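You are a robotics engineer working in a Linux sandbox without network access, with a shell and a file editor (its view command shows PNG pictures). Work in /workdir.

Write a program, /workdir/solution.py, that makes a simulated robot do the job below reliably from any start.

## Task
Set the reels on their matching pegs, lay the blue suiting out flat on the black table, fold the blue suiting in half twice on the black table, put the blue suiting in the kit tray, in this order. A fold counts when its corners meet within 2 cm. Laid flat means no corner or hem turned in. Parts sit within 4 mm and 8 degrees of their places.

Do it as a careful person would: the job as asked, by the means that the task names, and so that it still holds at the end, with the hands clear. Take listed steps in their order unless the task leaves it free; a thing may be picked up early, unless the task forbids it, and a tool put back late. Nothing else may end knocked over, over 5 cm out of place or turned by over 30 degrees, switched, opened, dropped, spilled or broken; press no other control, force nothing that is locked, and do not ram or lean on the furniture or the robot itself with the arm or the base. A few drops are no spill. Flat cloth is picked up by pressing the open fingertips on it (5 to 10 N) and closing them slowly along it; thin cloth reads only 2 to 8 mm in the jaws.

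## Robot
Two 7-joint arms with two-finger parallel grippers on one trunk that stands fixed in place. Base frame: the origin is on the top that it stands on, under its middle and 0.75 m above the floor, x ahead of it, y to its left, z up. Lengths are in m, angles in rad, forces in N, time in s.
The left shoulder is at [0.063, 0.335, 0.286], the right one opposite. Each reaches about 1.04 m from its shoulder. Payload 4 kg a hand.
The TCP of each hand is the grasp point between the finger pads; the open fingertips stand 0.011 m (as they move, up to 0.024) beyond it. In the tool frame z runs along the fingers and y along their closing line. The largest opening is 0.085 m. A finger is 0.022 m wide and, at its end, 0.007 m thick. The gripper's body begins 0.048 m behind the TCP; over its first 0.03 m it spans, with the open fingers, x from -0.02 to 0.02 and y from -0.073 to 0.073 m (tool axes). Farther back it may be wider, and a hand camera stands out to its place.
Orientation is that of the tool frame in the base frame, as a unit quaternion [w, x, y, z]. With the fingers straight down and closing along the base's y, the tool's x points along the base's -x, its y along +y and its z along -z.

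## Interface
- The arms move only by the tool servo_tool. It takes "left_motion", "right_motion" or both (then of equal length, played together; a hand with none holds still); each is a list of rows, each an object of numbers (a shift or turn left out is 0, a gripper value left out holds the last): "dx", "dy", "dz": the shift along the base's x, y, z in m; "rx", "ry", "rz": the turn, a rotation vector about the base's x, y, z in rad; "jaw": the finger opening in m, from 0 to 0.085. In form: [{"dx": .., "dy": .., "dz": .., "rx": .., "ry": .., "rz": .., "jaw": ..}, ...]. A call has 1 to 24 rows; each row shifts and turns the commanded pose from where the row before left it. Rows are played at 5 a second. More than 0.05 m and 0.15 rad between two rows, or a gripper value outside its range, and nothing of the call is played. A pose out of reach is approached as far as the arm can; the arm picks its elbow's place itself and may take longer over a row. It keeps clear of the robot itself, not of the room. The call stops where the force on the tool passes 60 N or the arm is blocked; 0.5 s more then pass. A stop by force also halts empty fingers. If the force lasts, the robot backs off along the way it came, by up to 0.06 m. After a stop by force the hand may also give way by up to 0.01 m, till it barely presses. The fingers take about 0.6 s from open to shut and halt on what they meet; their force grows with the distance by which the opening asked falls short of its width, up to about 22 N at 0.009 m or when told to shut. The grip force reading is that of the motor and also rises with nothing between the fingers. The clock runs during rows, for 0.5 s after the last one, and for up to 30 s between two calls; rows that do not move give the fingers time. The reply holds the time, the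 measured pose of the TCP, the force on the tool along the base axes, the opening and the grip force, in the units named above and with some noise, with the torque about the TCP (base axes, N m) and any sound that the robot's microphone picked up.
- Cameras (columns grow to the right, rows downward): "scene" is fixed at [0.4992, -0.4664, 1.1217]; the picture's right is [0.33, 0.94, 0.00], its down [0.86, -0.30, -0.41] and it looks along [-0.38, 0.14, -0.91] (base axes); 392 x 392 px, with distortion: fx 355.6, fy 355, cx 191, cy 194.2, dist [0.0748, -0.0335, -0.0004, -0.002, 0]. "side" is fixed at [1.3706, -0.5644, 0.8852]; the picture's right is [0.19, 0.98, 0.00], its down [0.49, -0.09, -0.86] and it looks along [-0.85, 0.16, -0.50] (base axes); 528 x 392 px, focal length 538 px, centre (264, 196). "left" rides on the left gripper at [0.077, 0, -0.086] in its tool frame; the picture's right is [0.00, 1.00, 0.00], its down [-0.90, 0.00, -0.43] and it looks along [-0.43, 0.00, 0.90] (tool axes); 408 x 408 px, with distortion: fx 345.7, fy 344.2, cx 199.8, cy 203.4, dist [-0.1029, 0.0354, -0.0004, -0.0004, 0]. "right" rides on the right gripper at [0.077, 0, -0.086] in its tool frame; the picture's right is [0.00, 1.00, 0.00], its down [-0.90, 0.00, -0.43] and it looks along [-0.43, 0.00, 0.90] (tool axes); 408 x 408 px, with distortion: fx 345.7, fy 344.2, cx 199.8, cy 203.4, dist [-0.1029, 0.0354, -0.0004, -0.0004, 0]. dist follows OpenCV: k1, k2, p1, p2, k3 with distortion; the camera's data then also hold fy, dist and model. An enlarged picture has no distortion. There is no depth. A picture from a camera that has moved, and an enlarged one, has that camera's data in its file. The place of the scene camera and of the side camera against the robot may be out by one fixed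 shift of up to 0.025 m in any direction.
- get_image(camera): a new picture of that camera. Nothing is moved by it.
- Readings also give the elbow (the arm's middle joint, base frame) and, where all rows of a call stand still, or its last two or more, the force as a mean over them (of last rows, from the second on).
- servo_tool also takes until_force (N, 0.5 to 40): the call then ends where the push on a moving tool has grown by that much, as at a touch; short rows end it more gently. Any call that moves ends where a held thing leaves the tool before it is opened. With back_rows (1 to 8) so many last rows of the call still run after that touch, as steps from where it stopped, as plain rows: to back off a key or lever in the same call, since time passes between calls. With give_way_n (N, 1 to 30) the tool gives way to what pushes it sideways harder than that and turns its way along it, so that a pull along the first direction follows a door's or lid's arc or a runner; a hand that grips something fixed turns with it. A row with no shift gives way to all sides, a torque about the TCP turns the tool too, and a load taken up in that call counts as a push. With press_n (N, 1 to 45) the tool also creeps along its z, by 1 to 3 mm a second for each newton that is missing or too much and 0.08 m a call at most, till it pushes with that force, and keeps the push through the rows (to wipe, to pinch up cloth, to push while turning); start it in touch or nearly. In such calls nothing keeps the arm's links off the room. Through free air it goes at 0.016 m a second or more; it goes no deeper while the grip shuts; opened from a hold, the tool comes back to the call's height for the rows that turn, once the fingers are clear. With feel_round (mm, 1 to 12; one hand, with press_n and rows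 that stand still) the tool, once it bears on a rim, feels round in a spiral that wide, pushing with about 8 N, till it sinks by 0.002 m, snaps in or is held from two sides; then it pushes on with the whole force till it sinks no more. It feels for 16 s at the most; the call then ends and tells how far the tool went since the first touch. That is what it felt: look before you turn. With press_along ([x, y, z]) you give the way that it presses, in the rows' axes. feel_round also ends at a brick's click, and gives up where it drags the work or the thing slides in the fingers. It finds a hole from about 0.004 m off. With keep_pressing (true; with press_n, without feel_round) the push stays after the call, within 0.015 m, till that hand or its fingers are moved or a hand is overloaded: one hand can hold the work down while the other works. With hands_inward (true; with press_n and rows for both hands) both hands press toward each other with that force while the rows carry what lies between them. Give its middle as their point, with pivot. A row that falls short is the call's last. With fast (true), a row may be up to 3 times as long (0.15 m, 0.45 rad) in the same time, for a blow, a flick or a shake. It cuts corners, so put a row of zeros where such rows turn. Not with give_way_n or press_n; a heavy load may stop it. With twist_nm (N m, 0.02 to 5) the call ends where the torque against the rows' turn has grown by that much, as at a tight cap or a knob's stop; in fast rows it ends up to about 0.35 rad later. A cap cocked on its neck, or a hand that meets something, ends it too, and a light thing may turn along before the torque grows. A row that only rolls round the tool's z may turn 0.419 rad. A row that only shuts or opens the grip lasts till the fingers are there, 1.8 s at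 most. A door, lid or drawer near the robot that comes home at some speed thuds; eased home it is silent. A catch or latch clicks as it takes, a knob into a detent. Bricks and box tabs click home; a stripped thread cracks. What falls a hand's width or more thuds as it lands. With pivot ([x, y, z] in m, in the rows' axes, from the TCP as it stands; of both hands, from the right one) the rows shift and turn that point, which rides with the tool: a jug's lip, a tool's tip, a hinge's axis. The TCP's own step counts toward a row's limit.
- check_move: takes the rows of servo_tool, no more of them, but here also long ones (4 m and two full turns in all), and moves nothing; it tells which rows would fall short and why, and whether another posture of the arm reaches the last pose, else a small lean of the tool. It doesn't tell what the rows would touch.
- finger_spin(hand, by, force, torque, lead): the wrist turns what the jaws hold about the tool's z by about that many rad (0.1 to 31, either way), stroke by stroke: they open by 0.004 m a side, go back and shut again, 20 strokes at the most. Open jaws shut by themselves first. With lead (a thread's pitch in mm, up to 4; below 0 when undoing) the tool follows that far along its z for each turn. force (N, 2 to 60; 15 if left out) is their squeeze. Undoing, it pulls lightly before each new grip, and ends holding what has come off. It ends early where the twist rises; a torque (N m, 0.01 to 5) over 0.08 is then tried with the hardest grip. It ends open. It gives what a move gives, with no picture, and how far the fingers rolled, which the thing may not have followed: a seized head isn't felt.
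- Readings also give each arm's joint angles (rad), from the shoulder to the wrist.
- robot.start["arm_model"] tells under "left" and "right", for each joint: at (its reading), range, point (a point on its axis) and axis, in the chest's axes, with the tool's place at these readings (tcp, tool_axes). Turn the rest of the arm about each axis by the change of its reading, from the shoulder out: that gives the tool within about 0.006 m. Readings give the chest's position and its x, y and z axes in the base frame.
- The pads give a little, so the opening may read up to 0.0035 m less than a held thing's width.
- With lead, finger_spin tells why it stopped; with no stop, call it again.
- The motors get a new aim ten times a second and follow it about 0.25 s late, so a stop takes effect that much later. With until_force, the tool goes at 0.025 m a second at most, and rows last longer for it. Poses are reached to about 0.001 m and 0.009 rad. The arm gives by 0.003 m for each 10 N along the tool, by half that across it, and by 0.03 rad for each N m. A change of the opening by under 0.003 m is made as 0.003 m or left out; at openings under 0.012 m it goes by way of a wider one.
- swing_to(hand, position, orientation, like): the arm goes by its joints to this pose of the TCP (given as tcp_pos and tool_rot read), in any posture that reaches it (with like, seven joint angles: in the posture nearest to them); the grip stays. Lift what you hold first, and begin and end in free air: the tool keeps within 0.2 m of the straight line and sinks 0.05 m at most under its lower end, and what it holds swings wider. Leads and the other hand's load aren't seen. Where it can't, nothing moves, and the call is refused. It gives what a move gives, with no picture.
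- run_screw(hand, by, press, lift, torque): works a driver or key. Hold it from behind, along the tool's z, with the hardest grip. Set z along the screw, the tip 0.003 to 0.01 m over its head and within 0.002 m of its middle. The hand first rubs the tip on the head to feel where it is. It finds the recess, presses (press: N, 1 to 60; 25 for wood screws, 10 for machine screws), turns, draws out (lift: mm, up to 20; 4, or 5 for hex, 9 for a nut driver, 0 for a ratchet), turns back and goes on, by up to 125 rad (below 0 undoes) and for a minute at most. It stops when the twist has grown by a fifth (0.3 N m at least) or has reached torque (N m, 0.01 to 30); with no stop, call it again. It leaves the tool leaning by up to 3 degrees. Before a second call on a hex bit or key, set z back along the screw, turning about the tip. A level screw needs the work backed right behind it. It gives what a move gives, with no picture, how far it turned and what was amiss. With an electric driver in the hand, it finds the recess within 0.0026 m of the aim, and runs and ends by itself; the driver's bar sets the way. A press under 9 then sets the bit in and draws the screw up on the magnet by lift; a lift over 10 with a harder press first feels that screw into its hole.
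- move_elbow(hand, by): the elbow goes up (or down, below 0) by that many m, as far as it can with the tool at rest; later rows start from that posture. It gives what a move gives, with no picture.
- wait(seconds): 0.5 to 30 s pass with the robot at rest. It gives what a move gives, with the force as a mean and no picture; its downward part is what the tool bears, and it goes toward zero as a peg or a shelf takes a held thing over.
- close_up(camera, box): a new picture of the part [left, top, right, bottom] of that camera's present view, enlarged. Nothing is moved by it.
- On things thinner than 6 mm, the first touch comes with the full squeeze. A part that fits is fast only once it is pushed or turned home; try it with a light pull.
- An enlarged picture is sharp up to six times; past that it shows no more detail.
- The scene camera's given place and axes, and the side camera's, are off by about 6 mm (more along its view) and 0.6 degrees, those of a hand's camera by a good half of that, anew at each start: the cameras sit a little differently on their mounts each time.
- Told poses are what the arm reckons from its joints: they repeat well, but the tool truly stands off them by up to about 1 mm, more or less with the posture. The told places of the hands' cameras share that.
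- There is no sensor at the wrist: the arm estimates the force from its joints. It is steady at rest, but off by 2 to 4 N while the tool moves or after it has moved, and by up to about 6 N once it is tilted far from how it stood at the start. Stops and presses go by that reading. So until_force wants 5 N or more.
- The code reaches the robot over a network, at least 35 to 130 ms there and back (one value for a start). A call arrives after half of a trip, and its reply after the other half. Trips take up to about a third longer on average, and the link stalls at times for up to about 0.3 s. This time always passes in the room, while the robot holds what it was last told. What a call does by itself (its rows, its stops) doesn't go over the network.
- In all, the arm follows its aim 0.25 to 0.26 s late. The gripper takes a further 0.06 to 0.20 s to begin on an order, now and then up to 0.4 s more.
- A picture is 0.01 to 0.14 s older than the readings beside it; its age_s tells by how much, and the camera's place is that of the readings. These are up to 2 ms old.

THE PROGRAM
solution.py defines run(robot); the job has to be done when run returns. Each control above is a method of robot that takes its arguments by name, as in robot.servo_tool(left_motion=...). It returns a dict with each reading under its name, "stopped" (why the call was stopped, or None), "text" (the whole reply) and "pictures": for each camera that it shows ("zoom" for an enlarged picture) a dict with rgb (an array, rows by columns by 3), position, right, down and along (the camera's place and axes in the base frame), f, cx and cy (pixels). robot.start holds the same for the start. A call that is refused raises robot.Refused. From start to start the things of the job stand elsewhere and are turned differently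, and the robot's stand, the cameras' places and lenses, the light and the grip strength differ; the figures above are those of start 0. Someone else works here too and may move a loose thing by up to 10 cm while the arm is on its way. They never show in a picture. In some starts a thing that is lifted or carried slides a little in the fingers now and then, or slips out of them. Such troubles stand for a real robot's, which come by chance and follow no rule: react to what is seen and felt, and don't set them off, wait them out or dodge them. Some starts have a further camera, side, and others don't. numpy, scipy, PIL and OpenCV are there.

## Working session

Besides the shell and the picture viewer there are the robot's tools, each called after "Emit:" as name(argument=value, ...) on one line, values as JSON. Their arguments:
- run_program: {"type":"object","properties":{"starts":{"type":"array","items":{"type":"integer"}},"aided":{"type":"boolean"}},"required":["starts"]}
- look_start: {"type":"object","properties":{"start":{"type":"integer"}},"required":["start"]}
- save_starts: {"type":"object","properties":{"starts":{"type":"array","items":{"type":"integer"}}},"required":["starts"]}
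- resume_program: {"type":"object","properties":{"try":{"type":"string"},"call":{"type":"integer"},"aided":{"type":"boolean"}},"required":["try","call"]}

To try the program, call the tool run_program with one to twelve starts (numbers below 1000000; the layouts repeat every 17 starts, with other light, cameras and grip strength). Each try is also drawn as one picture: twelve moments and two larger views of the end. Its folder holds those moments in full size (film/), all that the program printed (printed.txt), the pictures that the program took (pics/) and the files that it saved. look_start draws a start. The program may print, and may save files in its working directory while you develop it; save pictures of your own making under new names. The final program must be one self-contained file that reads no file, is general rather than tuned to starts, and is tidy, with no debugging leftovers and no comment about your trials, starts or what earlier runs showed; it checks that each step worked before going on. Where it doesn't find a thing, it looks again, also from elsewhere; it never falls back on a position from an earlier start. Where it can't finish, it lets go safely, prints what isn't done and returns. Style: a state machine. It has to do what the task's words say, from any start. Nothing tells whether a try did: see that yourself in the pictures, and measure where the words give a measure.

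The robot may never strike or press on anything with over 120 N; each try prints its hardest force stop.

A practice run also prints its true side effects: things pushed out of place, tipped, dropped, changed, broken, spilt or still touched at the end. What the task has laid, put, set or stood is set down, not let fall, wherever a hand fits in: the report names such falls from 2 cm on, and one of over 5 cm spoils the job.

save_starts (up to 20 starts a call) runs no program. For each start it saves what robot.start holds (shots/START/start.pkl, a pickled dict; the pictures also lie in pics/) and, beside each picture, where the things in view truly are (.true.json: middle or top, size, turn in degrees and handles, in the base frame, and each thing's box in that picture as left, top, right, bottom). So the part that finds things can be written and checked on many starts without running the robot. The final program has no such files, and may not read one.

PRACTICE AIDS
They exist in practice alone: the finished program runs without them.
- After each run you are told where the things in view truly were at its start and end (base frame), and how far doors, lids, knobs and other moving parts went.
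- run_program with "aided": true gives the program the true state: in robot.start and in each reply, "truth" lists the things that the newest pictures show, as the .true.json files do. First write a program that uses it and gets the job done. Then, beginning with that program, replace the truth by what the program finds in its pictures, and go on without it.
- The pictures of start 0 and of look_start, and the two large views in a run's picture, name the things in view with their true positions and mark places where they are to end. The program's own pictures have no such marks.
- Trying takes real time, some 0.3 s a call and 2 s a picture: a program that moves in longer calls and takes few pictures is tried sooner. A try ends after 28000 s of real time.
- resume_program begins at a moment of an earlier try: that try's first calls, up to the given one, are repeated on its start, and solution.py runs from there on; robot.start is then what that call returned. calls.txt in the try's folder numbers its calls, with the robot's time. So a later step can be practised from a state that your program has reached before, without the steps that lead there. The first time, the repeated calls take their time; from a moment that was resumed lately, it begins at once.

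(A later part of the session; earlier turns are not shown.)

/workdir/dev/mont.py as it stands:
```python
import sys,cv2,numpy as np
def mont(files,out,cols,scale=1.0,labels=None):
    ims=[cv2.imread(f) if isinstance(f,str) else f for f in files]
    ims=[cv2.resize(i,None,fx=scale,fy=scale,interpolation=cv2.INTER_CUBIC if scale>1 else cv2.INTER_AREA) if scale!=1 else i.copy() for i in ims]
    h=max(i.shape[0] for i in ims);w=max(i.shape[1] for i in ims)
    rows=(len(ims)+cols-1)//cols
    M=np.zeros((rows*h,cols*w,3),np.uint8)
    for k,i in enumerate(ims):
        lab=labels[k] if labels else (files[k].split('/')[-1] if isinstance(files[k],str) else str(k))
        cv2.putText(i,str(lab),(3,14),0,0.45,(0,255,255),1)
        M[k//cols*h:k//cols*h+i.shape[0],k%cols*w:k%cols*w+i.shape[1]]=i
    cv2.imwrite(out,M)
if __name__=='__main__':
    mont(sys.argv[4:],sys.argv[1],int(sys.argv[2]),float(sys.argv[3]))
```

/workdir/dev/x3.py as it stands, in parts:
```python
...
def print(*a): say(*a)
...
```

```bash
cd /workdir && cat src/40_cloth_vision.py src/60_reels.py src/90_job.py
```

```text
# ---------------------------------------------------------------- seeing the cloth

SPACING = 0.002  # between the points of an outline


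def blueness(rgb):
    return (rgb[..., 2] - rgb[..., 0]) / (rgb[..., 2] + rgb[..., 0] + 16.0)


def cloth_mask(view):
    """The cloth's silhouette, or None. Colour ratios keep shadows out of it."""
    blue = blueness(blur(view.rgb, 0.9))
    smooth = blur(blue, 4)
    ground, peak = np.percentile(smooth[view.seen], [35, 99])
    if peak - ground < 0.12:
        return None
    core = largest(opened((smooth > (ground + peak) / 2) & view.seen, 4))
    if core.sum() * view.step ** 2 < 0.004:
        return None
    around = grown(core, 25) & ~grown(core, 10) & view.seen
    ground = np.median(smooth[around]) if around.any() else ground
    level = ground + 0.45 * (np.percentile(blue[core], 60) - ground)
    mask = opened(closed((blue > level) & grown(core, 30) & view.seen, 3), 1)
    mask = ndimage.binary_fill_holes(largest(mask))
    # Chalk on the table shines through the cloth: bridge the bites that it takes out of the edge.
    red = cv2.medianBlur(view.rgb[..., 0].astype(np.uint8), 7)
    backdrop = cv2.morphologyEx(red, cv2.MORPH_OPEN, np.ones((81, 81), np.uint8))
    chalk = opened((red > 1.6 * backdrop.astype(float) + 12) & (blur(blue, 2) < level), 3)
    patches, count = ndimage.label(grown(chalk, 14))
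    for k in range(1, count + 1):
        patch = patches == k
        if (patch & mask).sum() > 100 and patch.sum() * view.step ** 2 < 0.014:
            hull = cv2.convexHull(cv2.findNonZero((patch & mask).astype(np.uint8)))
            mask = cv2.fillConvexPoly(mask.astype(np.uint8), hull, 1) > 0
    return ndimage.binary_fill_holes(mask)


class Cloth:
    """The cloth as seen from above: its outline (anticlockwise), and where that is hem or corner."""

    def __init__(self, view, mask):
        self.view, self.mask = view, mask
        self.area = mask.sum() * view.step ** 2
        self.centre = view.points(ndimage.center_of_mass(mask))
        self.cut_off = bool((mask & ~ndimage.binary_erosion(view.seen, iterations=4)).any())
        self.depth = (ndimage.distance_transform_edt(mask) - ndimage.distance_transform_edt(~mask)) * view.step
        self.outline = self.trace()
        self.stripes = self.stripe_field()
        self.hem, self.corner, self.tips = self.read_outline()

    def trace(self):
        contours, _ = cv2.findContours(self.mask.astype(np.uint8), cv2.RETR_EXTERNAL, cv2.CHAIN_APPROX_NONE)
        line = self.view.points(max(contours, key=len)[:, 0, ::-1])
        line = ndimage.gaussian_filter1d(line, 1.5, axis=0, mode="wrap")
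        if cv2.contourArea(line.astype(np.float32), oriented=True) < 0:
            line = line[::-1]
        line = np.vstack([line, line[:1]])
        run = np.r_[0, np.cumsum(np.linalg.norm(np.diff(line, axis=0), axis=1))]
        at = np.arange(0, run[-1], SPACING)
        return np.stack([np.interp(at, run, line[:, 0]), np.interp(at, run, line[:, 1])], 1)

    def stripe_field(self):
        """The stripes' direction as a complex number of twice its angle."""
        light = np.log(blur(self.view.rgb[..., :2].mean(-1), 0.8) + 8)
        gx, gy = np.gradient(light)
        square = -(gx + 1j * gy) ** 2 * (self.depth > 0.003)
        return (blur(square.real, 5) + 1j * blur(square.imag, 5)) / (blur(np.abs(square), 5) + 1e-9)

    def read_outline(self):
        """A hem runs along the stripes or straight across them; two such meet squarely at a corner."""
        z = self.outline @ [1, 1j]
        along = np.roll(z, -5) - np.roll(z, 5)
        along /= np.abs(along) + 1e-9
        inside = z + 0.008j * along
        stripes = self.view.sample(self.stripes, np.stack([inside.real, inside.imag], 1))
        match = stripes * np.conj(along) ** 2
        match = ndimage.uniform_filter1d(match.real, 5, mode="wrap") + 1j * ndimage.uniform_filter1d(match.imag, 5, mode="wrap")
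        skew = np.abs(np.angle(match ** 2)) / 4
        hem = ramp(skew, deg(20), deg(9)) * ramp(np.abs(match), 0.3, 0.6)
        signed = hem * np.sign(match.real)
        arms = ndimage.uniform_filter1d(signed, 17, mode="wrap")
        turn = np.angle((np.roll(z, -22) - np.roll(z, -6)) / (np.roll(z, 6) - np.roll(z, 22)))
        corner = np.sqrt(np.maximum(-np.roll(arms, 14) * np.roll(arms, -14), 0)) * ramp(np.abs(turn - math.pi / 2), deg(40), deg(15))
        bend = np.angle((np.roll(z, -10) - z) / (z - np.roll(z, 10)))
        tips = np.flatnonzero((bend == ndimage.maximum_filter1d(bend, 21, mode="wrap")) & (bend > deg(28)))
        return hem, ndimage.maximum_filter1d(corner, 7, mode="wrap"), tips

    def arc(self, i, j):
        """Indices of the outline from i on to j."""
        n = len(self.outline)
        return np.arange(i, i + (j - i) % n + 1) % n

    def inset(self, points):
        return self.view.sample(self.depth, points)

    def quad(self):
        """Four corners, anticlockwise, where straight lines laid on the four sides meet."""
        corners = cv2.boxPoints(cv2.minAreaRect((self.outline * 1000).astype(np.float32))) / 1000.0
        corners = corners[np.argsort([bearing(c - corners.mean(0)) for c in corners])].astype(float)
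        for reach in (0.03, 0.012, 0.006):
            lines = []
            for a, b in zip(corners, np.roll(corners, -1, 0)):
                along = unit(b - a)
                s, off = (self.outline - a) @ along, (self.outline - a) @ left_of(along)
                near = (s > 0.015) & (s < np.linalg.norm(b - a) - 0.015) & (np.abs(off) < reach)
                if near.sum() >= 10:
                    vx, vy, px, py = cv2.fitLine((self.outline[near] * 1000).astype(np.float32), cv2.DIST_L1, 0, 0.01, 0.01).ravel()
                    a, along = np.array([px, py]) / 1000.0, np.array([vx, vy], float)
                lines.append((left_of(along), left_of(along) @ a))
            corners = np.array([np.linalg.lstsq([m[0], n[0]], [m[1], n[1]], rcond=None)[0] for m, n in zip(lines[-1:] + lines[:-1], lines)])
        return corners


def table_edge(view, axis, low, high):
    """Where, between low and high along x (axis 0) or y (1), the dark table ends; or None."""
    light = np.log(blur(view.rgb, 1.0) + 12)
    valid = ndimage.binary_erosion(view.seen & (blueness(blur(view.rgb, 3)) < 0.22), iterations=3)
    change = np.linalg.norm(np.gradient(light, axis=axis), axis=-1) * valid
    strength = np.percentile(change, 80, axis=1 - axis)
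    ticks = view.origin[axis] + np.arange(len(strength)) * view.step
    strength[(ticks < low) | (ticks > high)] = 0
    return ticks[np.argmax(strength)] if strength.max() > 0.07 else None


def sides_of(corners):
    return np.linalg.norm(np.roll(corners, -1, 0) - corners, axis=1)


def shape_faults(cloth, corners):
    """How far the silhouette strays from four straight sides, and how far those are from square."""
    rim = np.concatenate([np.linspace(a, b, 40) for a, b in zip(corners, np.roll(corners, -1, 0))])
    missing = -cloth.inset(rim).min()
    outside = max(((a - cloth.outline) @ left_of(unit(b - a))).max() for a, b in zip(corners, np.roll(corners, -1, 0)))
    diagonals = np.linalg.norm(corners[:2] - corners[2:], axis=1)
    return missing, outside, abs(diagonals[0] - diagonals[1])



# ---------------------------------------------------------------- the reels

REEL_GRIP = REEL_HEIGHT + 0.002  # the TCP stands this high over the foot of a reel that it holds
PEG_TIP = 0.04
REEL_HOLDS = [(180, 0), (210, 0), (210, -10), (240, -12), (150, 0), (210, -18), (120, 0), (90, 0)]  # yaw and tilt, degrees


def clearance(way, things):
    """How near a broken line comes to any of some places."""
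    line = np.concatenate([np.linspace(a[:2], b[:2], 30) for a, b in zip(way, way[1:])])
    return min((np.linalg.norm(line - t, axis=1).min() for t in things), default=1.0)


class ReelStates:
    """The left hand sets the reels on their pegs."""

    def locate_tray(self):
        rig = self.rig
        scene = rig.picture("scene")
        tray = find_tray(scene, [0.15, 0.0], 1.0) if self.visits["locate_tray"] == 1 else None
        for y in (0.0, -0.15, 0.15):
            if tray is None:
                rig.travel({"left": rig.camera_pose([0.22, y], 0.55, deg(20))}, height=0.2, strict=False)
                tray = find_tray(rig.picture("left"), [0.22, y], 0.7)
        if tray is None:
            raise Trouble("the tray doesn't show")
        self.tray = tray
        return self.survey_tray

    def survey_tray(self):
        """Looks at the tray from three sides, which also tells how the camera sits on the hand."""
        rig, pictures = self.rig, []
        self.fallback = self.locate_tray
        yaws = sorted(map(deg, (30, 120, 210)), key=lambda yaw: abs(yaw - rig.pose("left")[3]))
        for yaw, z in zip(yaws, (0.31, 0.27, 0.23)):
            rig.travel({"left": pose(self.tray.centre, z, yaw, 0.22)}, height=0.14, jaw=0.085, strict=False)
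            pictures.append(rig.picture("left"))
        survey = TraySurvey(pictures, self.tray.centre)
        rig.mount["left"] = rig.mount["left"] + survey.mount
        self.discs = survey.disc_tints if self.discs is None else self.discs
        self.tray, self.reels = survey.tray, survey.match(self.discs)
        self.fallback = self.survey_tray
        if len(self.reels) < PEG_COUNT:
            return self.stand_reel_up
        return self.take_reel if self.loose_reels() else self.reels_done

    def loose_reels(self):
        return [k for k, place in self.reels.items() if np.linalg.norm(place - self.tray.pegs[k]) > 0.004]

    def carry_way(self, k):
        """Where reel k goes: in at its peg from the side of the open floor, or aside if that peg is taken."""
        others = [place for j, place in self.reels.items() if j != k]
        peg = self.tray.pegs[k]
        way = [self.reels[k], peg - 0.045 * self.tray.out, peg]
        if clearance([peg, peg], others) < 0.03:
            way = [self.reels[k], self.free_spot(others)]
        return way, clearance(way, others) > 2 * REEL_RADIUS + 0.005

    def free_spot(self, others):
        spots = [self.tray.place(a, b) for a in (-0.03, 0.02, -0.08) for b in (0.0, -0.055, 0.055)]
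        return max(spots, key=lambda s: min(clearance([s, s], others), 0.09))

    def take_reel(self):
        rig = self.rig
        k = max(self.loose_reels(), key=lambda k: (len(self.carry_way(k)[0]), self.carry_way(k)[1], self.tray.local(self.reels[k])[0]))
        way, low = self.carry_way(k)
        floor = self.tray.floor_at(way[0])
        others = [place for j, place in self.reels.items() if j != k] + list(self.tray.pegs)
        for yaw, tilt in np.radians(REEL_HOLDS):
            fingers = [way[0] + 0.03 * left_of(heading(yaw)) * side for side in (-1, 1)]
            poses = [pose(way[0], z, yaw, tilt) for z in (0.13, floor + REEL_GRIP)] + [pose(way[-1], z, yaw, tilt) for z in (0.12, REEL_GRIP)]
            if min(clearance([f, f], [o for o in others if np.linalg.norm(o - way[0]) > 0.02]) for f in fingers) > 0.024 and rig.reaches({"left": poses}, 0.05):
                break
        else:
            raise Trouble("no hold reaches both the reel and its peg")
        rig.travel({"left": poses[0]}, height=0.13, jaw=0.052)
        seen = find_reels(rig.picture("left"), way[0], 0.06, floor + REEL_HEIGHT)
        if not seen or np.linalg.norm(seen[0] - way[0]) > 0.005:
            raise Trouble("the reel isn't where it was")
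        self.reels[k] = seen[0]
        grip = pose(seen[0], floor + REEL_GRIP, yaw, tilt)
        rig.move({"left": [grip + [0, 0, 0.035, 0, 0, 0]]})
        if rig.move({"left": [grip]}, until_force=10):
            raise Trouble("the fingers met something on the way down to the reel")
        rig.trim("left", grip)
        rig.play({"left": [{"jaw": 0.04}, {"jaw": 0.02}]})
        if abs(rig.gap("left") - 2 * REEL_RADIUS) > 0.006:
            raise Trouble("the jaws didn't shut on the reel")
        at = rig.pose("left")
        foot = np.r_[seen[0], floor] - at[:3]
        foot[:2] -= (foot[:2] @ left_of(heading(yaw))) * left_of(heading(yaw))  # the jaws centre it
        self.held = (k, grip, tool_axes(at).T @ foot, low)
        return self.set_reel

    def set_reel(self):
        rig = self.rig
        k, grip, foot, low = self.held
        way = self.carry_way(k)[0]

        def with_foot_at(xy, z, turned):
            return np.r_[np.r_[xy, z] - tool_axes(turned) @ foot, turned[3:]]

        height = (PEG_TIP if low else REEL_TOP) + 0.008
        rig.move({"left": [with_foot_at(p, height, grip) for p in way]}, step=0.025)
        picture = rig.picture("left")
        at = rig.pose("left")
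        top = at[:3] + tool_axes(at) @ foot + [0, 0, REEL_HEIGHT]
        seen = [s for s in find_reels(picture, top, 0.05, top[2], contrast=0.2) if np.linalg.norm(s - top[:2]) < 0.0045]
        if not seen and self.visits["put_reel_back"] < 3:
            raise Trouble("the reel has slid in the fingers")
        aim, across = way[-1], left_of(heading(at[3]))
        disc = fit_circle(picture, aim, DISC_RADIUS, TRAY_FLOOR, 0.003)
        say('in hand', k, [r3((s - top[:2]) * 1000, 1) for s in seen], 'disc', None if disc is None else r3((disc - way[-1]) * 1000, 1), 'gap', rig.gap('left'), 't', rig.now['time'])
        if seen and disc is not None:
            aim = (aim + disc) / 2 + across * (((disc - aim) / 2 - seen[0] + top[:2]) @ across)
        rig.trim("left", with_foot_at(aim, height, at))
        seat = with_foot_at(aim, TRAY_FLOOR + 0.001, at)
        rig.move({"left": [seat]}, step=0.01, until_force=6)
        if rig.pose("left")[2] - seat[2] > 0.015:
            rig.shift(["left"], [0, 0, 0.002])
            rig.play({"left": [{}]}, press_n=8, press_along=[0, 0, -1], feel_round=5)
            say('  felt', rig.now['text'][:300])
            rig.move({"left": [np.r_[rig.pose("left")[:2], seat[2:]]]}, step=0.01, until_force=8)
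        if rig.pose("left")[2] - seat[2] > 0.015:
            raise Trouble("the reel didn't go onto its peg")
        self.leave_reel()
        self.reels[k] = way[-1]
        return self.take_reel if self.loose_reels() else self.survey_tray

    def leave_reel(self):
        self.rig.play({"left": [{"jaw": 0.044}, {"dz": 0.03}, {"dz": 0.04}]})
        self.held = None

    def put_reel_back(self):
        rig, grip = self.rig, self.held[1]
        self.visits["put_reel_back"] += 1
        if rig.gap("left") > 0.028:
            rig.travel({"left": grip + [0, 0, 0.035, 0, 0, 0]}, height=0.13, step=0.025, strict=False)
            rig.move({"left": [grip]}, step=0.01, until_force=6, strict=False)
        self.leave_reel()

    def stand_reel_up(self):
        raise Trouble("a reel is missing")


# ---------------------------------------------------------------- the job


class Job(ReelStates):
    """Each state is a method that does one step, checks it and returns the next state."""

    def __init__(self, robot):
        self.rig, self.visits = Rig(robot), Counter()
        self.to_do = ["set the reels on their pegs", "lay the suiting flat", "fold it twice", "put it in the tray"]
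        self.fallback = self.locate_tray  # where to go on from after trouble
        self.tray = self.discs = self.held = None
        self.reels = {}

    def run(self):
        state = self.locate_tray
        while state is not None:
            self.visits[state.__name__] += 1
            if self.visits[state.__name__] > 12:
                break
            try:
                state = state()
            except Trouble as trouble:
                print(f"{state.__name__}: {trouble}")
                state = self.recover
        print("not done: " + "; ".join(self.to_do) if self.to_do else "done")

    def recover(self):
        if self.held:
            self.put_reel_back()
        return self.fallback

    def reels_done(self):
        return None


def run(robot):
    Job(robot).run()
```

```bash
cd /workdir && cat src/50_tray_vision.py; cat dev/hook.py dev/x3.py dev/x4.py dev/b.sh dev/last.sh dev/tv.py
```

```text
# ---------------------------------------------------------------- seeing the tray, its pegs and the reels

TRAY_SIZE = np.array([0.29, 0.23])  # toward the row of pegs, and along it
TRAY_RIM, TRAY_FLOOR = 0.022, 0.005
PEG_ROW, PEG_PITCH, PEG_COUNT = 0.111, 0.055, 4  # the row lies that far from the tray's middle
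DISC_RADIUS = 0.024  # the coloured disc under each peg
REEL_RADIUS, REEL_HEIGHT, BORE_RADIUS = 0.0175, 0.052, 0.0035
REEL_TOP = TRAY_FLOOR + REEL_HEIGHT


def shades(rgb):
    return np.log(np.asarray(rgb, np.float32) + 10)


def tint(rgb):
    """Colour without brightness."""
    s = shades(rgb)
    return np.stack([s[..., 0] - s[..., 1], s[..., 2] - s[..., 1]], -1)


def band_mean(image, mask):
    return cv2.filter2D(image, -1, mask.astype(np.float32) / mask.sum(), borderType=cv2.BORDER_REPLICATE)


class Tray:
    """The tray's middle, and the way from there to its row of pegs."""

    def __init__(self, centre, angle):
        self.centre, self.out = np.asarray(centre, float), heading(angle)
        self.along = left_of(self.out)

    def place(self, out, along):
        return self.centre + np.multiply.outer(out, self.out) + np.multiply.outer(along, self.along)

    def local(self, points):
        return (np.asarray(points) - self.centre) @ np.array([self.out, self.along]).T

    def floor_at(self, point):
        return TRAY_FLOOR if (np.abs(self.local(point)) < TRAY_SIZE / 2).all() else 0.0

    @property
    def pegs(self):
        return self.place(PEG_ROW, (np.arange(PEG_COUNT) - (PEG_COUNT - 1) / 2) * PEG_PITCH)

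    def fitted(self, numbers, points):
        """The tray moved so that the pegs of these numbers stand at these points."""
        old, new = self.pegs[numbers] @ [1, 1j], np.asarray(points) @ [1, 1j]
        turn = np.exp(1j * np.angle(np.vdot(old - old.mean(), new - new.mean()) + 1e-12))
        centre = new.mean() + (self.centre @ [1, 1j] - old.mean()) * turn
        return Tray([centre.real, centre.imag], bearing(self.out) + np.angle(turn))


def find_tray(picture, near, size):
    """Looks for the tray's light rim on the dark table; its coloured end is the one with the pegs."""
    view = TopView(picture, near, size, TRAY_RIM, 0.003)
    light = np.where(view.seen, shades(view.rgb).mean(-1), np.median(shades(view.rgb)[view.seen]))
    warm = np.where(view.seen, np.clip(tint(view.rgb) @ [1, -1], -0.2, 0.6), 0)
    woody = (np.minimum(light, np.percentile(light, 85)) + warm).astype(np.float32)
    x, y = np.mgrid[-68:69, -68:69] * view.step
    best = (0.45, None, None)
    for angle in np.arange(0, math.pi, deg(2)):
        c, s = heading(angle)
        beyond = np.maximum(np.abs(c * x + s * y) - TRAY_SIZE[0] / 2, np.abs(c * y - s * x) - TRAY_SIZE[1] / 2)
        kernel = np.clip(-beyond / view.step, -1, 1) * (np.abs(beyond) < 0.007)
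        kernel = np.where(kernel > 0, kernel / kernel[kernel > 0].sum(), -kernel / kernel[kernel < 0].sum())
        score = cv2.filter2D(woody, -1, kernel.astype(np.float32), borderType=cv2.BORDER_REPLICATE)
        if score.max() > best[0]:
            best = (score.max(), view.points(np.unravel_index(score.argmax(), score.shape)), angle)
    if best[1] is None:
        return None
    return max((Tray(best[1], best[2] + turn) for turn in (0, math.pi)), key=lambda t: np.ptp(disc_tints(picture, t), axis=0).sum())


def colours_at(picture, points):
    """The colours that a picture shows at points; nan outside of it."""
    u, v = np.moveaxis(project(picture, points), -1, 0)
    rgb = np.asarray(picture["rgb"], np.float32)
    return np.stack([ndimage.map_coordinates(rgb[..., k], [v, u], order=1, cval=np.nan) for k in range(3)], -1)


def lifted(points, z):
    return np.concatenate([points, np.broadcast_to(z, points.shape[:-1])[..., None]], -1)


def spokes(count):
    return np.array([heading(a) for a in np.arange(count) * 2 * math.pi / count])


def disc_tints(picture, tray):
    """The discs' colours, taken near their rims, which stay in sight around a reel."""
    ring = tray.pegs[:, None] + (DISC_RADIUS - 0.003) * spokes(32)
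    return np.ma.masked_invalid(tint(colours_at(picture, lifted(ring, TRAY_FLOOR)))).mean(1).filled(0.0)


def fit_circle(picture, centre, radius, z, slack):
    """The centre of a level circle within slack of a guess, or None if too little of its rim shows."""
    rays, step = spokes(72), 0.0002
    ticks = np.arange(-slack, slack + step / 2, step)
    shifts = np.stack(np.meshgrid(ticks, ticks), -1).reshape(-1, 2)
    for reach in (slack, 0.001):
        offsets = np.arange(-reach - 0.0016, reach + 0.0017, step)
        profile = shades(colours_at(picture, lifted(centre + rays[:, None] * (radius + offsets)[:, None], z)))
        change = np.nan_to_num(ndimage.gaussian_filter(profile, (0.7, 2, 0), order=(0, 1, 0), mode=("wrap", "nearest", "nearest")))
        edge = np.linalg.norm(change - 0.7 * change.mean(-1, keepdims=True), axis=-1)  # shadows count for less
        if reach == slack:
            cells = (shifts @ rays.T - offsets[0]) / step
            votes = ndimage.map_coordinates(np.sqrt(edge), [np.broadcast_to(np.arange(len(rays)), cells.shape), cells], order=1)
            centre = centre + shifts[votes.sum(1).argmax()]
    off = offsets[4:-4][edge[:, 4:-4].argmax(1)]
    on_rim = (np.abs(off - np.median(off)) < 0.0008) & (np.abs(off) < 0.0015)
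    model = np.c_[rays, np.ones(len(rays))]
    for _ in range(3):
        if on_rim.mean() < 0.4:
            return None
        fit = np.linalg.lstsq(model[on_rim], off[on_rim], rcond=None)[0]
        on_rim = np.abs(off - model @ fit) < 0.0006
    return centre + fit[:2]


def find_reels(picture, near, size, z=REEL_TOP, contrast=0.45):
    """The centres of standing reels: light round tops with a dark bore."""
    view = TopView(picture, near, size, z)
    light = blur(shades(view.rgb).mean(-1), 0.8)
    face = np.min([ndimage.shift(light, r / view.step * ray, order=1, mode="nearest") for r in (0.0065, 0.009) for ray in spokes(10)], axis=0)
    score = blur(face - light, 0.8) * view.seen
    patch = np.moveaxis(np.mgrid[-22:23, -22:23], 0, -1) * 0.00025
    radii = (BORE_RADIUS - 0.0015, BORE_RADIUS + 0.0017, REEL_RADIUS - 0.006, REEL_RADIUS - 0.0018, REEL_RADIUS + 0.0018)
    reels = []
    for peak in np.argwhere((score == ndimage.maximum_filter(score, 15)) & (score > contrast / 2)):
        centre, high, low = view.points(peak), face[tuple(peak)], light[tuple(peak)]
        for _ in range(2):
            shade = shades(colours_at(picture, lifted(centre + patch, z))).mean(-1)
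            dark = np.nan_to_num(ramp(shade, 0.8 * high + 0.2 * low, 0.5 * (high + low))) * (np.linalg.norm(patch, axis=-1) < 0.0055)
            centre = centre + np.tensordot(dark, patch, 2) / (dark.sum() + 1e-6)
        bore, lip, top, rim, beyond = (shades(colours_at(picture, lifted(centre + r * spokes(24), z))) for r in radii)
        edge, unevenness = (np.median(np.nan_to_num(np.linalg.norm(rim - other, axis=1))) for other in (beyond, top))
        size = math.sqrt(dark.sum() / math.pi) * 0.00025
        if np.percentile((lip - bore).mean(1), 10) > contrast and edge > max(0.25, 2 * unevenness) and abs(size - BORE_RADIUS) < 0.001:
            reels.append(centre)
    return reels


def thread_tints(picture, reel, reels):
    """Colour samples of the thread, from that part of a reel's side that the camera sees."""
    eye = np.asarray(picture["position"])
    turns = bearing(eye[:2] - reel) + np.linspace(-0.7, 0.7, 9)
    side = np.array([[*(reel + (REEL_RADIUS - 0.002) * heading(a)), z] for a in turns for z in np.linspace(0.014, 0.048, 12)])
    on_top = eye[:2] + (side[:, :2] - eye[:2]) * (REEL_TOP - eye[2]) / (side[:, 2:] - eye[2])
    clear = np.all([np.linalg.norm(on_top - c, axis=1) > REEL_RADIUS + 0.003 for c in reels], axis=0)
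    tints = tint(colours_at(picture, side[clear]))
    return tints[np.isfinite(tints).all(1)]


def fit_mount(sightings):
    """How a hand's camera sits on its mount, so that all its sightings of a thing agree.

    Takes, for each thing, a list of (picture, point at which it shows the thing)."""
    groups = [[(p, project(p, point), point[2]) for p, point in seen] for seen in sightings if len(seen) > 1]

    def misfit(mount):
        places = [np.array([on_level(remounted(p, mount), uv, z) for p, uv, z in group]) for group in groups]
        apart = np.concatenate([(p - p.mean(0)).ravel() / 0.0004 for p in places])
        return np.r_[apart / (1 + apart ** 2) ** 0.25, mount[:3] / 0.003, mount[3:] / deg(0.4)]

    return least_squares(lambda milli: misfit(milli / 1000), np.zeros(6), diff_step=1e-3).x / 1000 if groups else np.zeros(6)


class TraySurvey:
    """What several pictures of one hand's camera tell: its mount, the tray and the standing reels."""

    def __init__(self, pictures, near):
        trays = [find_tray(p, near, 0.6) for p in pictures]
        self.tray = trays[0]
        if self.tray is None or any(t and np.linalg.norm(t.centre - self.tray.centre) > 0.025 for t in trays):
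            raise Trouble("the tray isn't where it was")
        discs, reels = [[] for _ in range(PEG_COUNT)], []
        for picture, tray in zip(pictures, trays):
            for k, peg in enumerate(tray.pegs if tray and tray.out @ self.tray.out > 0.9 else []):
                centre = fit_circle(picture, peg, DISC_RADIUS, TRAY_FLOOR, 0.005)
                discs[k] += [] if centre is None else [(picture, np.r_[centre, TRAY_FLOOR])]
            for centre in find_reels(picture, self.tray.centre, 0.56):
                known = [r for r in reels if np.linalg.norm(r[0][1][:2] - centre) < 0.02]
                reels += [] if known else [[]]
                (known or reels)[-1].append((picture, self.at_true_height(picture, centre)))
        reels = sorted((r for r in reels if len(r) > 1), key=len, reverse=True)[:PEG_COUNT]
        self.mount = fit_mount(reels + discs)
        self.reels = [self.place(r) for r in reels]
        pegs = {k: self.place(d) for k, d in enumerate(discs) if len(d) > 1}
        pegs.update({k: r for k, p in enumerate(self.tray.pegs) for r in self.reels if np.linalg.norm(r - p) < 0.014})
        if len(pegs) < 2:
            raise Trouble("the pegs don't show")
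        self.tray = self.tray.fitted(list(pegs), list(pegs.values()))
        pictures = [remounted(p, self.mount) for p in pictures]
        self.disc_tints = disc_tints(pictures[0], self.tray)
        self.threads = [np.concatenate([thread_tints(p, r, self.reels) for p in pictures]) for r in self.reels]

    def at_true_height(self, picture, centre):
        z = self.tray.floor_at(centre) + REEL_HEIGHT
        return np.r_[on_level(picture, project(picture, [*centre, REEL_TOP]), z), z]

    def place(self, sightings):
        return np.median([on_level(remounted(p, self.mount), project(p, point), point[2]) for p, point in sightings], axis=0)

    def match(self, discs):
        """{peg number: place of the reel of its colour}. Thread is duller than the paint."""
        wanted = 0.4 * np.median(discs, axis=0) + 0.6 * discs
        cost = np.zeros((len(self.reels), PEG_COUNT))
        for k, (reel, thread) in enumerate(zip(self.reels, self.threads)):
            cost[k] = ((np.median(thread, axis=0) - wanted) ** 2).sum(1) if len(thread) >= 15 else 0.0
            cost[k] -= 0.05 * (np.linalg.norm(self.tray.pegs - reel, axis=1) < 0.006)
        return {int(peg): self.reels[k] for k, peg in zip(*linear_sum_assignment(cost))}


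# ---- dev hook
import pickle, time as _time
LOG, PICS, TRUTH = [], [], {}
def r3(v, n=3): return np.round(np.asarray(v, float), n).tolist()
def say(*a):
    LOG.append(' '.join(str(x) for x in a))
    open('log.txt', 'w').write('\n'.join(LOG) + '\n')
def dump(): pickle.dump(PICS, open('log.pkl', 'wb'))
_init, _call = Rig.__init__, Rig.call
def init(self, robot):
    if 'arm_model' not in robot.start:
        robot.start.update({k: v for k, v in robot.wait(seconds=0.5).items() if k != 'pictures'})
        robot.start['arm_model'] = {'left': {'point': [[0.06, 0.33, -0.1283], [0.0627, 0.3347, 0.0]]}, 'right': {'point': [[0.06, -0.33, -0.1283], [0.0569, -0.3344, 0.0]]}}
        robot.start['pictures'] = {}
    self.ncalls = 0
    for t in robot.start.get('truth') or []: TRUTH[t['name'] + ('_top' if 'top' in t else '')] = t
    _init(self, robot)
def call(self, tool, **kw):
    self.ncalls += 1
    r = _call(self, tool, **kw)
    for t in r.get('truth') or []: TRUTH[t['name'] + ('_top' if 'top' in t else '')] = t
    if tool in ('get_image', 'close_up'):
        PICS.append(dict(cam=kw['camera'], pic=r['pictures'][kw['camera'] if tool == 'get_image' else 'zoom'], truth=r.get('truth'), tag=getattr(self, 'tag', ''), n=self.ncalls,
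                         tcp={h: (self.now[h + '_tcp_pos'], self.now[h + '_tool_rot'], self.now[h + '_finger_gap']) for h in HANDS}))
    return r
Rig.__init__, Rig.call = init, call
_print = print
def print(*a): say(*a)
def run(robot):
    job = Job(robot)
    try: job.run()
    finally:
        say('mount', r3(job.rig.mount['left'] * 1000, 1), dict(job.visits), job.rig.now['time'])
        dump()
def C_(): return np.array(TRUTH['blue suiting']['own_corners'])[:, :2]
def look(g, c, size=0.46):
    g.travel({'right': g.camera_pose(c, 0.52, 0.0)}, jaw=0.085)
    g.close_up('right', [*c, 0], size); t = TRUTH['blue suiting']; say('look', t['own_corners'], t['lies_open'], t['top_z'], g.now['time'])
def twist(g, a, b, yaw, turn, force=8):
    g.travel({'right': pose(a, 0.012, yaw)}, height=0.06, jaw=0.08)
    g.play({'right': [{'jaw': 0.08}] * 3}, press_n=force)
    n = math.ceil(max(abs(turn) / 0.08, np.linalg.norm(b - a) / 0.012))
    g.play({'right': [{'dx': float((b - a)[0] / n), 'dy': float((b - a)[1] / n), 'rz': turn / n}] * n}, press_n=force)
    say('twist', r3(g.pose('right')), g.now['right_ft_force'])
    g.rise(['right'], 0.08)
def run(robot):
    g = Rig(robot); g.picture('right')
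    look(g, [0.22, -0.6])
    c = C_().mean(0)
    twist(g, c, c + [0, -0.03], deg(30), deg(90))
    look(g, [0.22, -0.6])
    c = C_().mean(0)
    twist(g, c, np.array([0.205, -0.61]), deg(120), -deg(90))
    look(g, [0.22, -0.6])
    C = C_(); F = C[np.argsort(C[:, 0])[2:]]; B, A = F[np.argsort(F[:, 1])]
    ey = unit(A - B); ex = -left_of(ey); a = bearing(ey)
    PR, PL = B - ex * 0.028 + ey * 0.02, A - ex * 0.028 - ey * 0.02
    g.travel({'left': pose([0.42, -0.27], 0.2, deg(85), deg(40))}, height=0.2)
    say(g.pinch({'right': pose(PR, 0, a), 'left': pose(PL, 0, a, deg(45))}, 0.04), g.now['time'])
    at = lambda x, z, sep: {'left': [pose([x, -0.49], z, deg(85), deg(45))], 'right': [pose([x, -0.49 - sep], z, deg(90))]}
    g.move(at(0.22, 0.31, 0.2), step=0.035)
    try:
        for k in range(12):
            g.call('wait', seconds=0.5)
            say(r3(g.pose('left')[1] - g.pose('right')[1]), g.now['left_ft_force'], g.now['right_ft_force'], g.gap('left'), g.gap('right'))
            g.shift(['right'], [0, -0.01, 0])
    except Trouble as e: say(e, g.now['text'][:400])
    dump()
#!/bin/bash
# usage: b.sh [extra files]  -> solution.py = src/* + extras
cd /workdir; cat src/*.py "$@" > solution.py; python -m py_compile solution.py && wc -l solution.py
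#!/bin/bash
# usage: last.sh cols scale slice
r=$(ls -d /workdir/runs/* | tail -1); date; echo $r; cat $r/log.txt; python /workdir/dev/vz.py L ${1:-3} ${2:-1} ${3:-:}
import sys,glob,pickle
sys.path.insert(0,'/workdir/dev')
from mont import mont
exec(''.join(open(f).read() for f in ['/workdir/src/10_head.py','/workdir/src/20_geometry.py','/workdir/src/40_cloth_vision.py']))
def view_of(pic):
    H,W=pic['rgb'].shape[:2]; c=on_level(pic,[[W/2,H/2],[0,H/2],[W,H/2]],0)
    return TopView(pic,c[0],np.linalg.norm(c[1]-c[2])*1.06,0.002)
def draw(v,c,truth=None):
    im=np.ascontiguousarray((255*(np.clip(v.rgb,0,255)/255)**0.7).astype(np.uint8)[...,::-1])
    px=lambda p:tuple(int(round(a)) for a in ((np.array(p[:2])-v.origin)/v.step)[::-1])
    if c is not None:
        for p,h in zip(c.outline,c.hem): cv2.circle(im,px(p),1,(0,int(255*h),int(255*(1-h))),-1)
        for i in c.tips: cv2.circle(im,px(c.outline[i]),4,(0,255,255),1); cv2.putText(im,'%d'%(9.99*c.corner[i]),px(c.outline[i]+0.014*unit(c.outline[i]-c.centre)+[0.005,-0.005]),0,0.6,(0,255,255),2)
    if truth:
        for t in truth:
            if t.get('name')=='blue suiting':
                for p in t['own_corners']: cv2.drawMarker(im,px(p),(255,0,255),cv2.MARKER_CROSS,11,2)
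    return im
if __name__=='__main__':
    ims=[];lab=[]
    for r in sorted(sum([glob.glob('/workdir/runs/'+a+'*') for a in sys.argv[3:]],[])):
        for k,e in enumerate(pickle.load(open(r+'/log.pkl','rb'))):
            if e['cam']!='right': continue
            v=view_of(e['pic']); m=cloth_mask(v); c=Cloth(v,m) if m is not None else None
            im=draw(v,c,e['truth'])
            if c is not None:
                x,y=((c.centre-v.origin)/v.step).astype(int); im=np.pad(im,((200,200),(200,200),(0,0)))[x+30:x+370,y:y+400]
            ims.append(im); lab.append(r.split('start')[-1]+'.%d'%k)
    mont(ims,'/workdir/view/a.png',int(sys.argv[1]),float(sys.argv[2]),lab)
```

```bash
cd /workdir && cat dev/e12.py dev/e17.py dev/e18.py dev/e19.py; cat dev/vz.py
```

```text
def run(robot):
    g = Rig(robot); g.keep(robot.wait(seconds=0.5))
    g.cams={'side':g.pic('side')}
    C=corners(g)[:,:2]; m=C.mean(0)
    ex=unit(C[3]+C[2]-C[0]-C[1]); ey=np.array([-ex[1],ex[0]]); a=math.atan2(ex[1],ex[0])
    w=0.04
    PR=(C[0]+C[3])/2+ey*0.025
    PL=(C[1]+C[2])/2-ey*0.025
    pinch2(g,'right',PR,a+D(90),0,w)
    g.path('left',[([0.36,-0.30,0.22],down(D(80),D(30))),([0.22,-0.46,0.12],None)],jaw=w)
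    pinch2(g,'left',PL,a+D(90),D(30),w)
    side(g,[0.2,-0.6,0.03],0.35)
    def at(dx,z): return {'left':([*(PL+ex*dx),z],None),'right':([*(PR+ex*dx),z],None)}
    both(g,[at(0,0.08),at(-0.03,0.165)],step=0.02)
    side(g,[0.2,-0.57,0.07],0.35); say(g.cloth()['own_corners'])
    both(g,[at(0.0,0.13),at(0.06,0.07),at(0.125,0.033)],step=0.015)
    side(g,[0.25,-0.57,0.05],0.35); say(g.cloth()['own_corners'])
    rel=[{'jaw':0.02},{'dx':0.015,'dz':0.003},{'dx':0.015,'dz':0.02},{'dz':0.04}]
    g.keep(robot.servo_tool(left_motion=rel,right_motion=rel))
    g.move('left',[0.45,-0.15,0.25])
    look(g,[0.25,-0.58],0.36,'folded')
    C=corners(g)[:,:2]
    # second fold
    ends=[(C[0]+C[3])/2,(C[1]+C[2])/2]; u=unit(ends[1]-ends[0]); n=np.array([u[1],-u[0]])
    P=(ends[0]+ends[1])/2+n*0.069
    pinch2(g,'right',P,math.atan2(n[1],n[0]),0,0.05)
    g.path('right',[[*P,0.08],[*(P-u*0.03),0.17]],step=0.02)
    side(g,[*P,0.07],0.3); say(g.cloth()['own_corners'])
    g.path('right',[[*P,0.13],[*(P+u*0.06),0.07],[*(P+u*0.13),0.035]],step=0.015)
    side(g,[*P,0.05],0.3); say(g.cloth()['own_corners'])
    g.play('right',[{'jaw':0.025},{'dy':0.015,'dz':0.003},{'dy':0.015,'dz':0.02},{'dz':0.04}])
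    look(g,P+u*0.06,0.3,'folded2')
    g.dump()
def run(robot):
    g = Rig(robot); g.keep(robot.wait(seconds=0.5))
    g.cams={'side':g.pic('side')}
    w=0.04; T=D(45)
    def two(rows,**kw): g.keep(robot.servo_tool(left_motion=rows,right_motion=rows,**kw))
    for v in range(3):
        C=corners(g)[:,:2]
        ey=unit(C[2]-C[3]); ex=np.array([ey[1],-ey[0]]); a=ang(ex)
        PR=C[3]-ex*(0.008+w/2)+ey*0.02; PL=C[2]-ex*(0.008+w/2)-ey*0.02
        sep=0.245
        pinch3(g,'right',PR,a+D(90),0,w)
        if v==0: g.path('left',[([0.42,-0.25,0.22],down(D(80),D(35)))],jaw=w)
        pinch3(g,'left',PL,a+D(90),T,w)
        def at(x,z,az=90): return {'left':([x,-0.49,z],down(D(az),T)),'right':([x,-0.49-sep,z],down(D(90)))}
        both(g,[at(0.28,0.15),at(0.2,0.30,80),at(0.105,0.32,60)],step=0.035)
        side(g,[0.12,-0.6,0.15],0.45)
        if v==0:
            both(g,[at(0.14,0.27,65),at(0.22,0.17,80),at(0.33,0.07),at(0.385,0.06),at(0.385,0.035)],step=0.025)
            side(g,[0.33,-0.6,0.02],0.36)
            two([{'jaw':0.03},{'dz':0.03},{'dz':0.04}])
        elif v==1:
            both(g,[at(0.14,0.27,65),at(0.22,0.17,80),at(0.33,0.07),at(0.345,0.055),at(0.335,0.03)],step=0.025)
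            side(g,[0.33,-0.6,0.02],0.36)
            two([{'jaw':0.03},{'dz':0.03},{'dz':0.04}])
        else:
            both(g,[at(0.14,0.27,65),at(0.22,0.17,80),at(0.33,0.055),at(0.322,0.024)],step=0.025)
            side(g,[0.33,-0.6,0.02],0.36)
            two([{'jaw':0.0}]*2,press_n=6,press_along=[0,0,-1])
            two([{'jaw':float(j),'dx':0.003} for j in np.linspace(0,0.045,8)[1:]]+[{'rz':0.001}]*2,press_n=6,press_along=[0,0,-1])
            two([{'dz':0.03}]*3)
        g.move('left',[0.42,-0.27,0.2])
        look(g,[0.22,-0.6],0.42,'laid')
        if v==0:
            C=corners(g)[:,:2]; p=(C[0]+C[1])/2+[0.02,0]
            slide(g,p,p+[-0.06,0.0])
            look(g,[0.22,-0.6],0.42,'back')
    g.dump()
def rel(g):
    C=corners(g); return np.round((C-C[1])[:,:2]*1000).astype(int).tolist(), r3(C[:,2])
def run(robot):
    g = Rig(robot); g.keep(robot.wait(seconds=0.5))
    g.cams={'side':g.pic('side')}
    u=np.array([0,1.]); h='right'
    pic=look(g,[0.28,-0.5],0.3,'0'); say(rel(g))
    for inside,outside,still in [(0.03,0.012,1.0),(0.045,0.012,1.0),(0.035,0.008,0.0)]:
        O=outline(pic); xm=(O[:,0].min()+O[:,0].max())/2
        ye=O[abs(O[:,0]-xm)<0.012][:,1].max(); w=inside+outside
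        P=np.array([xm,ye+(outside-inside)/2])
        g.path(h,[([*P,0.08],down(0)),([*P,0.022],None)],jaw=w,step=0.05,turn=0.15)
        g.play(h,[{'jaw':w}]*3,press_n=7); n=10
        g.play(h,[{'jaw':float(j),'dy':-still*w/2/n,'rz':0.001*(-1)**i} for i,j in enumerate(np.linspace(w,0,n+1)[1:])]+[{'rz':0.001}],press_n=7)
        g0=g.last['right_finger_gap']
        g.play(h,[{'dz':0.007}]*2); say('gap',g0,g.last['right_finger_gap'])
        P=g.pos(h)[:2]
        g.path(h,[[*(P-u*0.02),0.08],[*(P-u*0.08),0.19],[*(P-u*0.18),0.19]],step=0.025)
        P=P-u*0.18
        side(g,[*P,0.11],0.25); say(g.cloth()['own_corners'],g.last['right_finger_gap'])
        g.path(h,[[*(P+u*0.04),0.145],[*(P+u*0.10),0.075],[*(P+u*0.17),0.035]],step=0.015)
        side(g,[*(P+u*0.1),0.04],0.25)
        g.play(h,[{'jaw':0.025},{'dy':0.015,'dz':0.003},{'dy':0.015,'dz':0.02},{'dz':0.04}])
        pic=look(g,P+u*0.1,0.3,'A'); say(rel(g))
    g.dump()
def run(robot):
    g = Rig(robot); g.keep(robot.wait(seconds=0.5))
    g.cams={'side':g.pic('side')}
    w=0.04; T=D(45)
    def two(rows,**kw): g.keep(robot.servo_tool(left_motion=rows,right_motion=rows,**kw))
    for v,(xe,lip) in enumerate([(0.385,0.008),(0.40,0.002),(0.378,0.008)]):
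        C=corners(g)[:,:2]; C=C[np.argsort(C[:,0])[:2]]; B,A=C[np.argsort(C[:,1])]
        ey=unit(A-B); ex=np.array([ey[1],-ey[0]]); a=ang(ex)
        PR=B+ex*(lip+w/2)+ey*0.02; PL=A+ex*(lip+w/2)-ey*0.02
        if PL[1]<-0.55 or PL[0]<0.13: say('out of zone'); break
        sep=0.245
        if pinch3(g,'right',PR,a+D(90),0,w)<0.001: break
        if pinch3(g,'left',PL,min(a+D(90),D(80)),T,w)<0.001: break
        def at(x,z,az=90): return {'left':([x,-0.49,z],down(D(az),T)),'right':([x,-0.49-sep,z],down(D(90)))}
        both(g,[at(0.17,0.15,80),at(0.14,0.32,65)],step=0.035)
        both(g,[at(0.165,0.27,70),at(0.24,0.17,80),at(0.34,0.07),at(xe,0.055),at(xe,0.03)],step=0.025)
        side(g,[0.33,-0.6,0.02],0.36)
        two([{'jaw':0.03},{'dx':0.01,'dz':0.01},{'dz':0.03},{'dz':0.04}])
        g.move('left',[0.42,-0.27,0.2])
        look(g,[0.22,-0.6],0.42,'laid')
        side(g,[0.33,-0.6,0.0],0.36)
    g.dump()
import sys,glob,os
sys.path.insert(0,'/workdir/dev')
from mont import mont
if sys.argv[1]=='L': sys.argv[1]=sorted(os.listdir('/workdir/runs'))[-1][:3]
fs=[];lab=[];cols=int(sys.argv[2])
import numpy as np
for run in sorted(glob.glob('/workdir/runs/%s*'%sys.argv[1])):
    f=[f for f in sorted(glob.glob(run+'/pics/*.png')) if not os.path.basename(f).startswith('000')]
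    if len(sys.argv)>4: f=eval('f[%s]'%sys.argv[4])
    lab+=[run.split('_')[-1][5:]+':'+os.path.basename(x)[:3] for x in f]; fs+=f
    while len(fs)%cols: fs.append(np.zeros((8,8,3),np.uint8)); lab.append('')
mont(fs,'/workdir/view/a.png',cols,float(sys.argv[3]),lab)
```

View /workdir/start0/pics/000_scene.png

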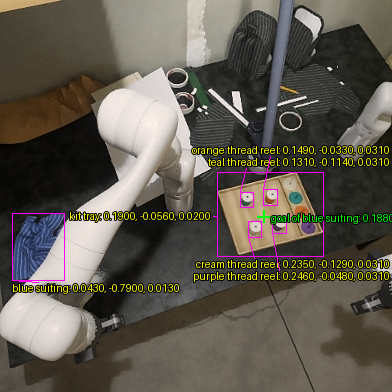

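```bash
cd /workdir && ls runs; ls shots; python - <<'E'
import pickle,json,glob
for s in range(17):
    f=glob.glob(f'shots/{s}/pics/*scene*.true.json')
    if not f: continue
    d=json.load(open(f[0]))
    L=d if isinstance(d,list) else d.get('things',d)
    for t in L:
        if 'suiting' in t.get('name',''):
            print(s,{k:v for k,v in t.items() if k not in('box',)})
E
```

```text
002_start2
003_start0
004_start0
005_start0
005_start1
005_start2
005_start3
006_start0
006_start2
006_start4
006_start9
008_start0
008_start17
008_start2
008_start4
008_start9
009_start0
010_start0
011_start0
012_start0
013_start0
014_start0
015_start0
016_start0
017_start1
017_start10
017_start14
017_start2
017_start3
017_start4
017_start5
017_start7
017_start8
017_start9
018_start0
019_start0
020_start0
021_start0
022_start0
024_start0
024_start2
024_start7
025_start1
025_start10
025_start11
025_start13
025_start16
025_start2
025_start6
025_start8
026_start203
026_start204
026_start206
026_start210
026_start211
026_start212
026_start215
026_start217
027_start0
028_start0
029_start0
0
1
10
1000
102
11
119
12
13
136
14
15
16
17
19
2
2001
21
26
3
30002
34
4
400003
5
51
6
68
7
8
85
9
0 {'name': 'blue suiting', 'centre': [0.043, -0.79, 0.013], 'corners': [[-0.051, -0.813, 0.018], [0.137, -0.892, 0.0], [0.11, -0.731, 0.016], [-0.028, -0.708, 0.0]], 'top_z': 0.048, 'own_corners': [[-0.052, -0.8, 0.0], [-0.028, -0.708, 0.0], [0.006, -0.696, 0.003], [0.137, -0.892, 0.0]], 'lies_open': 0.33}
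1 {'name': 'blue suiting', 'centre': [0.022, -0.807, 0.014], 'corners': [[-0.07, -0.821, 0.0], [0.1, -0.916, 0.0], [0.115, -0.808, 0.029], [-0.02, -0.708, 0.0]], 'top_z': 0.052, 'own_corners': [[-0.07, -0.821, 0.0], [-0.02, -0.708, 0.0], [-0.008, -0.748, 0.003], [0.1, -0.916, 0.0]], 'lies_open': 0.28}
2 {'name': 'blue suiting', 'centre': [0.09, -0.758, 0.013], 'corners': [[0.01, -0.695, 0.014], [0.038, -0.832, 0.015], [0.215, -0.829, 0.0], [0.18, -0.705, 0.013]], 'top_z': 0.042, 'own_corners': [[0.03, -0.821, 0.004], [0.01, -0.695, 0.014], [0.05, -0.722, 0.02], [0.215, -0.829, 0.0]], 'lies_open': 0.32}
3 {'name': 'blue suiting', 'centre': [0.095, -0.826, 0.014], 'corners': [[0.005, -0.848, 0.002], [0.211, -0.891, 0.0], [0.171, -0.787, 0.028], [0.021, -0.738, 0.0]], 'top_z': 0.047, 'own_corners': [[0.005, -0.848, 0.002], [0.021, -0.738, 0.0], [0.055, -0.762, 0.001], [0.211, -0.891, 0.0]], 'lies_open': 0.29}
4 {'name': 'blue suiting', 'centre': [0.092, -0.765, 0.012], 'corners': [[0.0, -0.792, 0.013], [0.184, -0.881, 0.0], [0.187, -0.724, 0.0], [0.044, -0.674, 0.0]], 'top_z': 0.042, 'own_corners': [[0.01, -0.77, 0.0], [0.044, -0.674, 0.0], [0.104, -0.668, 0.036], [0.184, -0.881, 0.0]], 'lies_open': 0.37}
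5 {'name': 'blue suiting', 'centre': [0.078, -0.795, 0.015], 'corners': [[-0.015, -0.844, 0.019], [0.184, -0.871, 0.0], [0.158, -0.758, 0.028], [0.003, -0.724, 0.018]], 'top_z': 0.045, 'own_corners': [[-0.015, -0.844, 0.019], [0.003, -0.724, 0.018], [0.042, -0.719, 0.0], [0.184, -0.871, 0.0]], 'lies_open': 0.29}
6 {'name': 'blue suiting', 'centre': [0.062, -0.809, 0.013], 'corners': [[-0.023, -0.846, 0.0], [0.159, -0.913, 0.0], [0.137, -0.746, 0.021], [0.011, -0.722, 0.0]], 'top_z': 0.052, 'own_corners': [[-0.023, -0.846, 0.0], [0.011, -0.722, 0.0], [0.031, -0.721, 0.002], [0.159, -0.913, 0.0]], 'lies_open': 0.33}
7 {'name': 'blue suiting', 'centre': [0.013, -0.764, 0.014], 'corners': [[-0.077, -0.708, 0.022], [-0.053, -0.814, 0.017], [0.139, -0.829, 0.0], [0.087, -0.716, 0.01]], 'top_z': 0.05, 'own_corners': [[-0.054, -0.803, 0.0], [-0.077, -0.708, 0.022], [-0.045, -0.712, 0.002], [0.139, -0.829, 0.0]], 'lies_open': 0.29}
8 {'name': 'blue suiting', 'centre': [0.03, -0.778, 0.014], 'corners': [[-0.055, -0.815, 0.008], [0.144, -0.828, 0.0], [0.095, -0.726, 0.025], [-0.048, -0.7, 0.02]], 'top_z': 0.047, 'own_corners': [[-0.055, -0.815, 0.008], [-0.048, -0.7, 0.02], [-0.013, -0.707, 0.0], [0.144, -0.828, 0.0]], 'lies_open': 0.27}
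9 {'name': 'blue suiting', 'centre': [0.091, -0.721, 0.015], 'corners': [[0.017, -0.761, 0.033], [0.211, -0.792, 0.0], [0.178, -0.687, 0.032], [0.011, -0.658, 0.005]], 'top_z': 0.052, 'own_corners': [[0.005, -0.743, 0.01], [0.025, -0.647, 0.023], [0.046, -0.659, 0.004], [0.211, -0.792, 0.0]], 'lies_open': 0.28}
10 {'name': 'blue suiting', 'centre': [0.02, -0.748, 0.014], 'corners': [[-0.063, -0.772, 0.027], [0.107, -0.856, 0.0], [0.119, -0.744, 0.021], [-0.028, -0.649, 0.0]], 'top_z': 0.046, 'own_corners': [[-0.062, -0.771, 0.0], [-0.028, -0.649, 0.0], [-0.01, -0.704, 0.012], [0.107, -0.856, 0.0]], 'lies_open': 0.3}
11 {'name': 'blue suiting', 'centre': [0.1, -0.777, 0.016], 'corners': [[0.012, -0.791, 0.001], [0.182, -0.885, 0.003], [0.16, -0.726, 0.0], [0.039, -0.688, 0.0]], 'top_z': 0.056, 'own_corners': [[0.012, -0.791, 0.001], [0.039, -0.688, 0.0], [0.064, -0.714, 0.003], [0.182, -0.885, 0.003]], 'lies_open': 0.27}
12 {'name': 'blue suiting', 'centre': [0.078, -0.797, 0.014], 'corners': [[0.014, -0.857, 0.006], [0.193, -0.855, 0.0], [0.179, -0.774, 0.017], [0.004, -0.716, 0.0]], 'top_z': 0.041, 'own_corners': [[-0.003, -0.819, 0.0], [0.004, -0.716, 0.0], [0.021, -0.757, 0.008], [0.193, -0.855, 0.0]], 'lies_open': 0.28}
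13 {'name': 'blue suiting', 'centre': [0.029, -0.827, 0.015], 'corners': [[-0.064, -0.821, 0.001], [0.103, -0.94, -0.003], [0.122, -0.83, 0.017], [0.007, -0.726, 0.0]], 'top_z': 0.05, 'own_corners': [[-0.064, -0.821, 0.001], [0.007, -0.726, 0.0], [0.001, -0.757, 0.011], [0.103, -0.94, -0.003]], 'lies_open': 0.28}
14 {'name': 'blue suiting', 'centre': [0.05, -0.819, 0.014], 'corners': [[-0.03, -0.749, 0.012], [0.0, -0.887, 0.018], [0.165, -0.864, 0.001], [0.104, -0.759, 0.019]], 'top_z': 0.048, 'own_corners': [[-0.032, -0.841, 0.003], [-0.03, -0.749, 0.012], [-0.005, -0.76, 0.01], [0.165, -0.864, 0.001]], 'lies_open': 0.28}
15 {'name': 'blue suiting', 'centre': [0.103, -0.827, 0.013], 'corners': [[0.017, -0.856, 0.006], [0.19, -0.947, -0.003], [0.204, -0.837, 0.011], [0.063, -0.729, 0.0]], 'top_z': 0.049, 'own_corners': [[0.011, -0.819, 0.0], [0.063, -0.729, 0.0], [0.069, -0.783, 0.008], [0.19, -0.947, -0.003]], 'lies_open': 0.32}
16 {'name': 'blue suiting', 'centre': [0.036, -0.708, 0.012], 'corners': [[-0.028, -0.631, 0.0], [-0.046, -0.752, 0.023], [0.156, -0.796, 0.0], [0.126, -0.66, 0.004]], 'top_z': 0.042, 'own_corners': [[-0.044, -0.736, 0.0], [-0.028, -0.631, 0.0], [0.005, -0.647, 0.034], [0.156, -0.796, 0.0]], 'lies_open': 0.35}
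```

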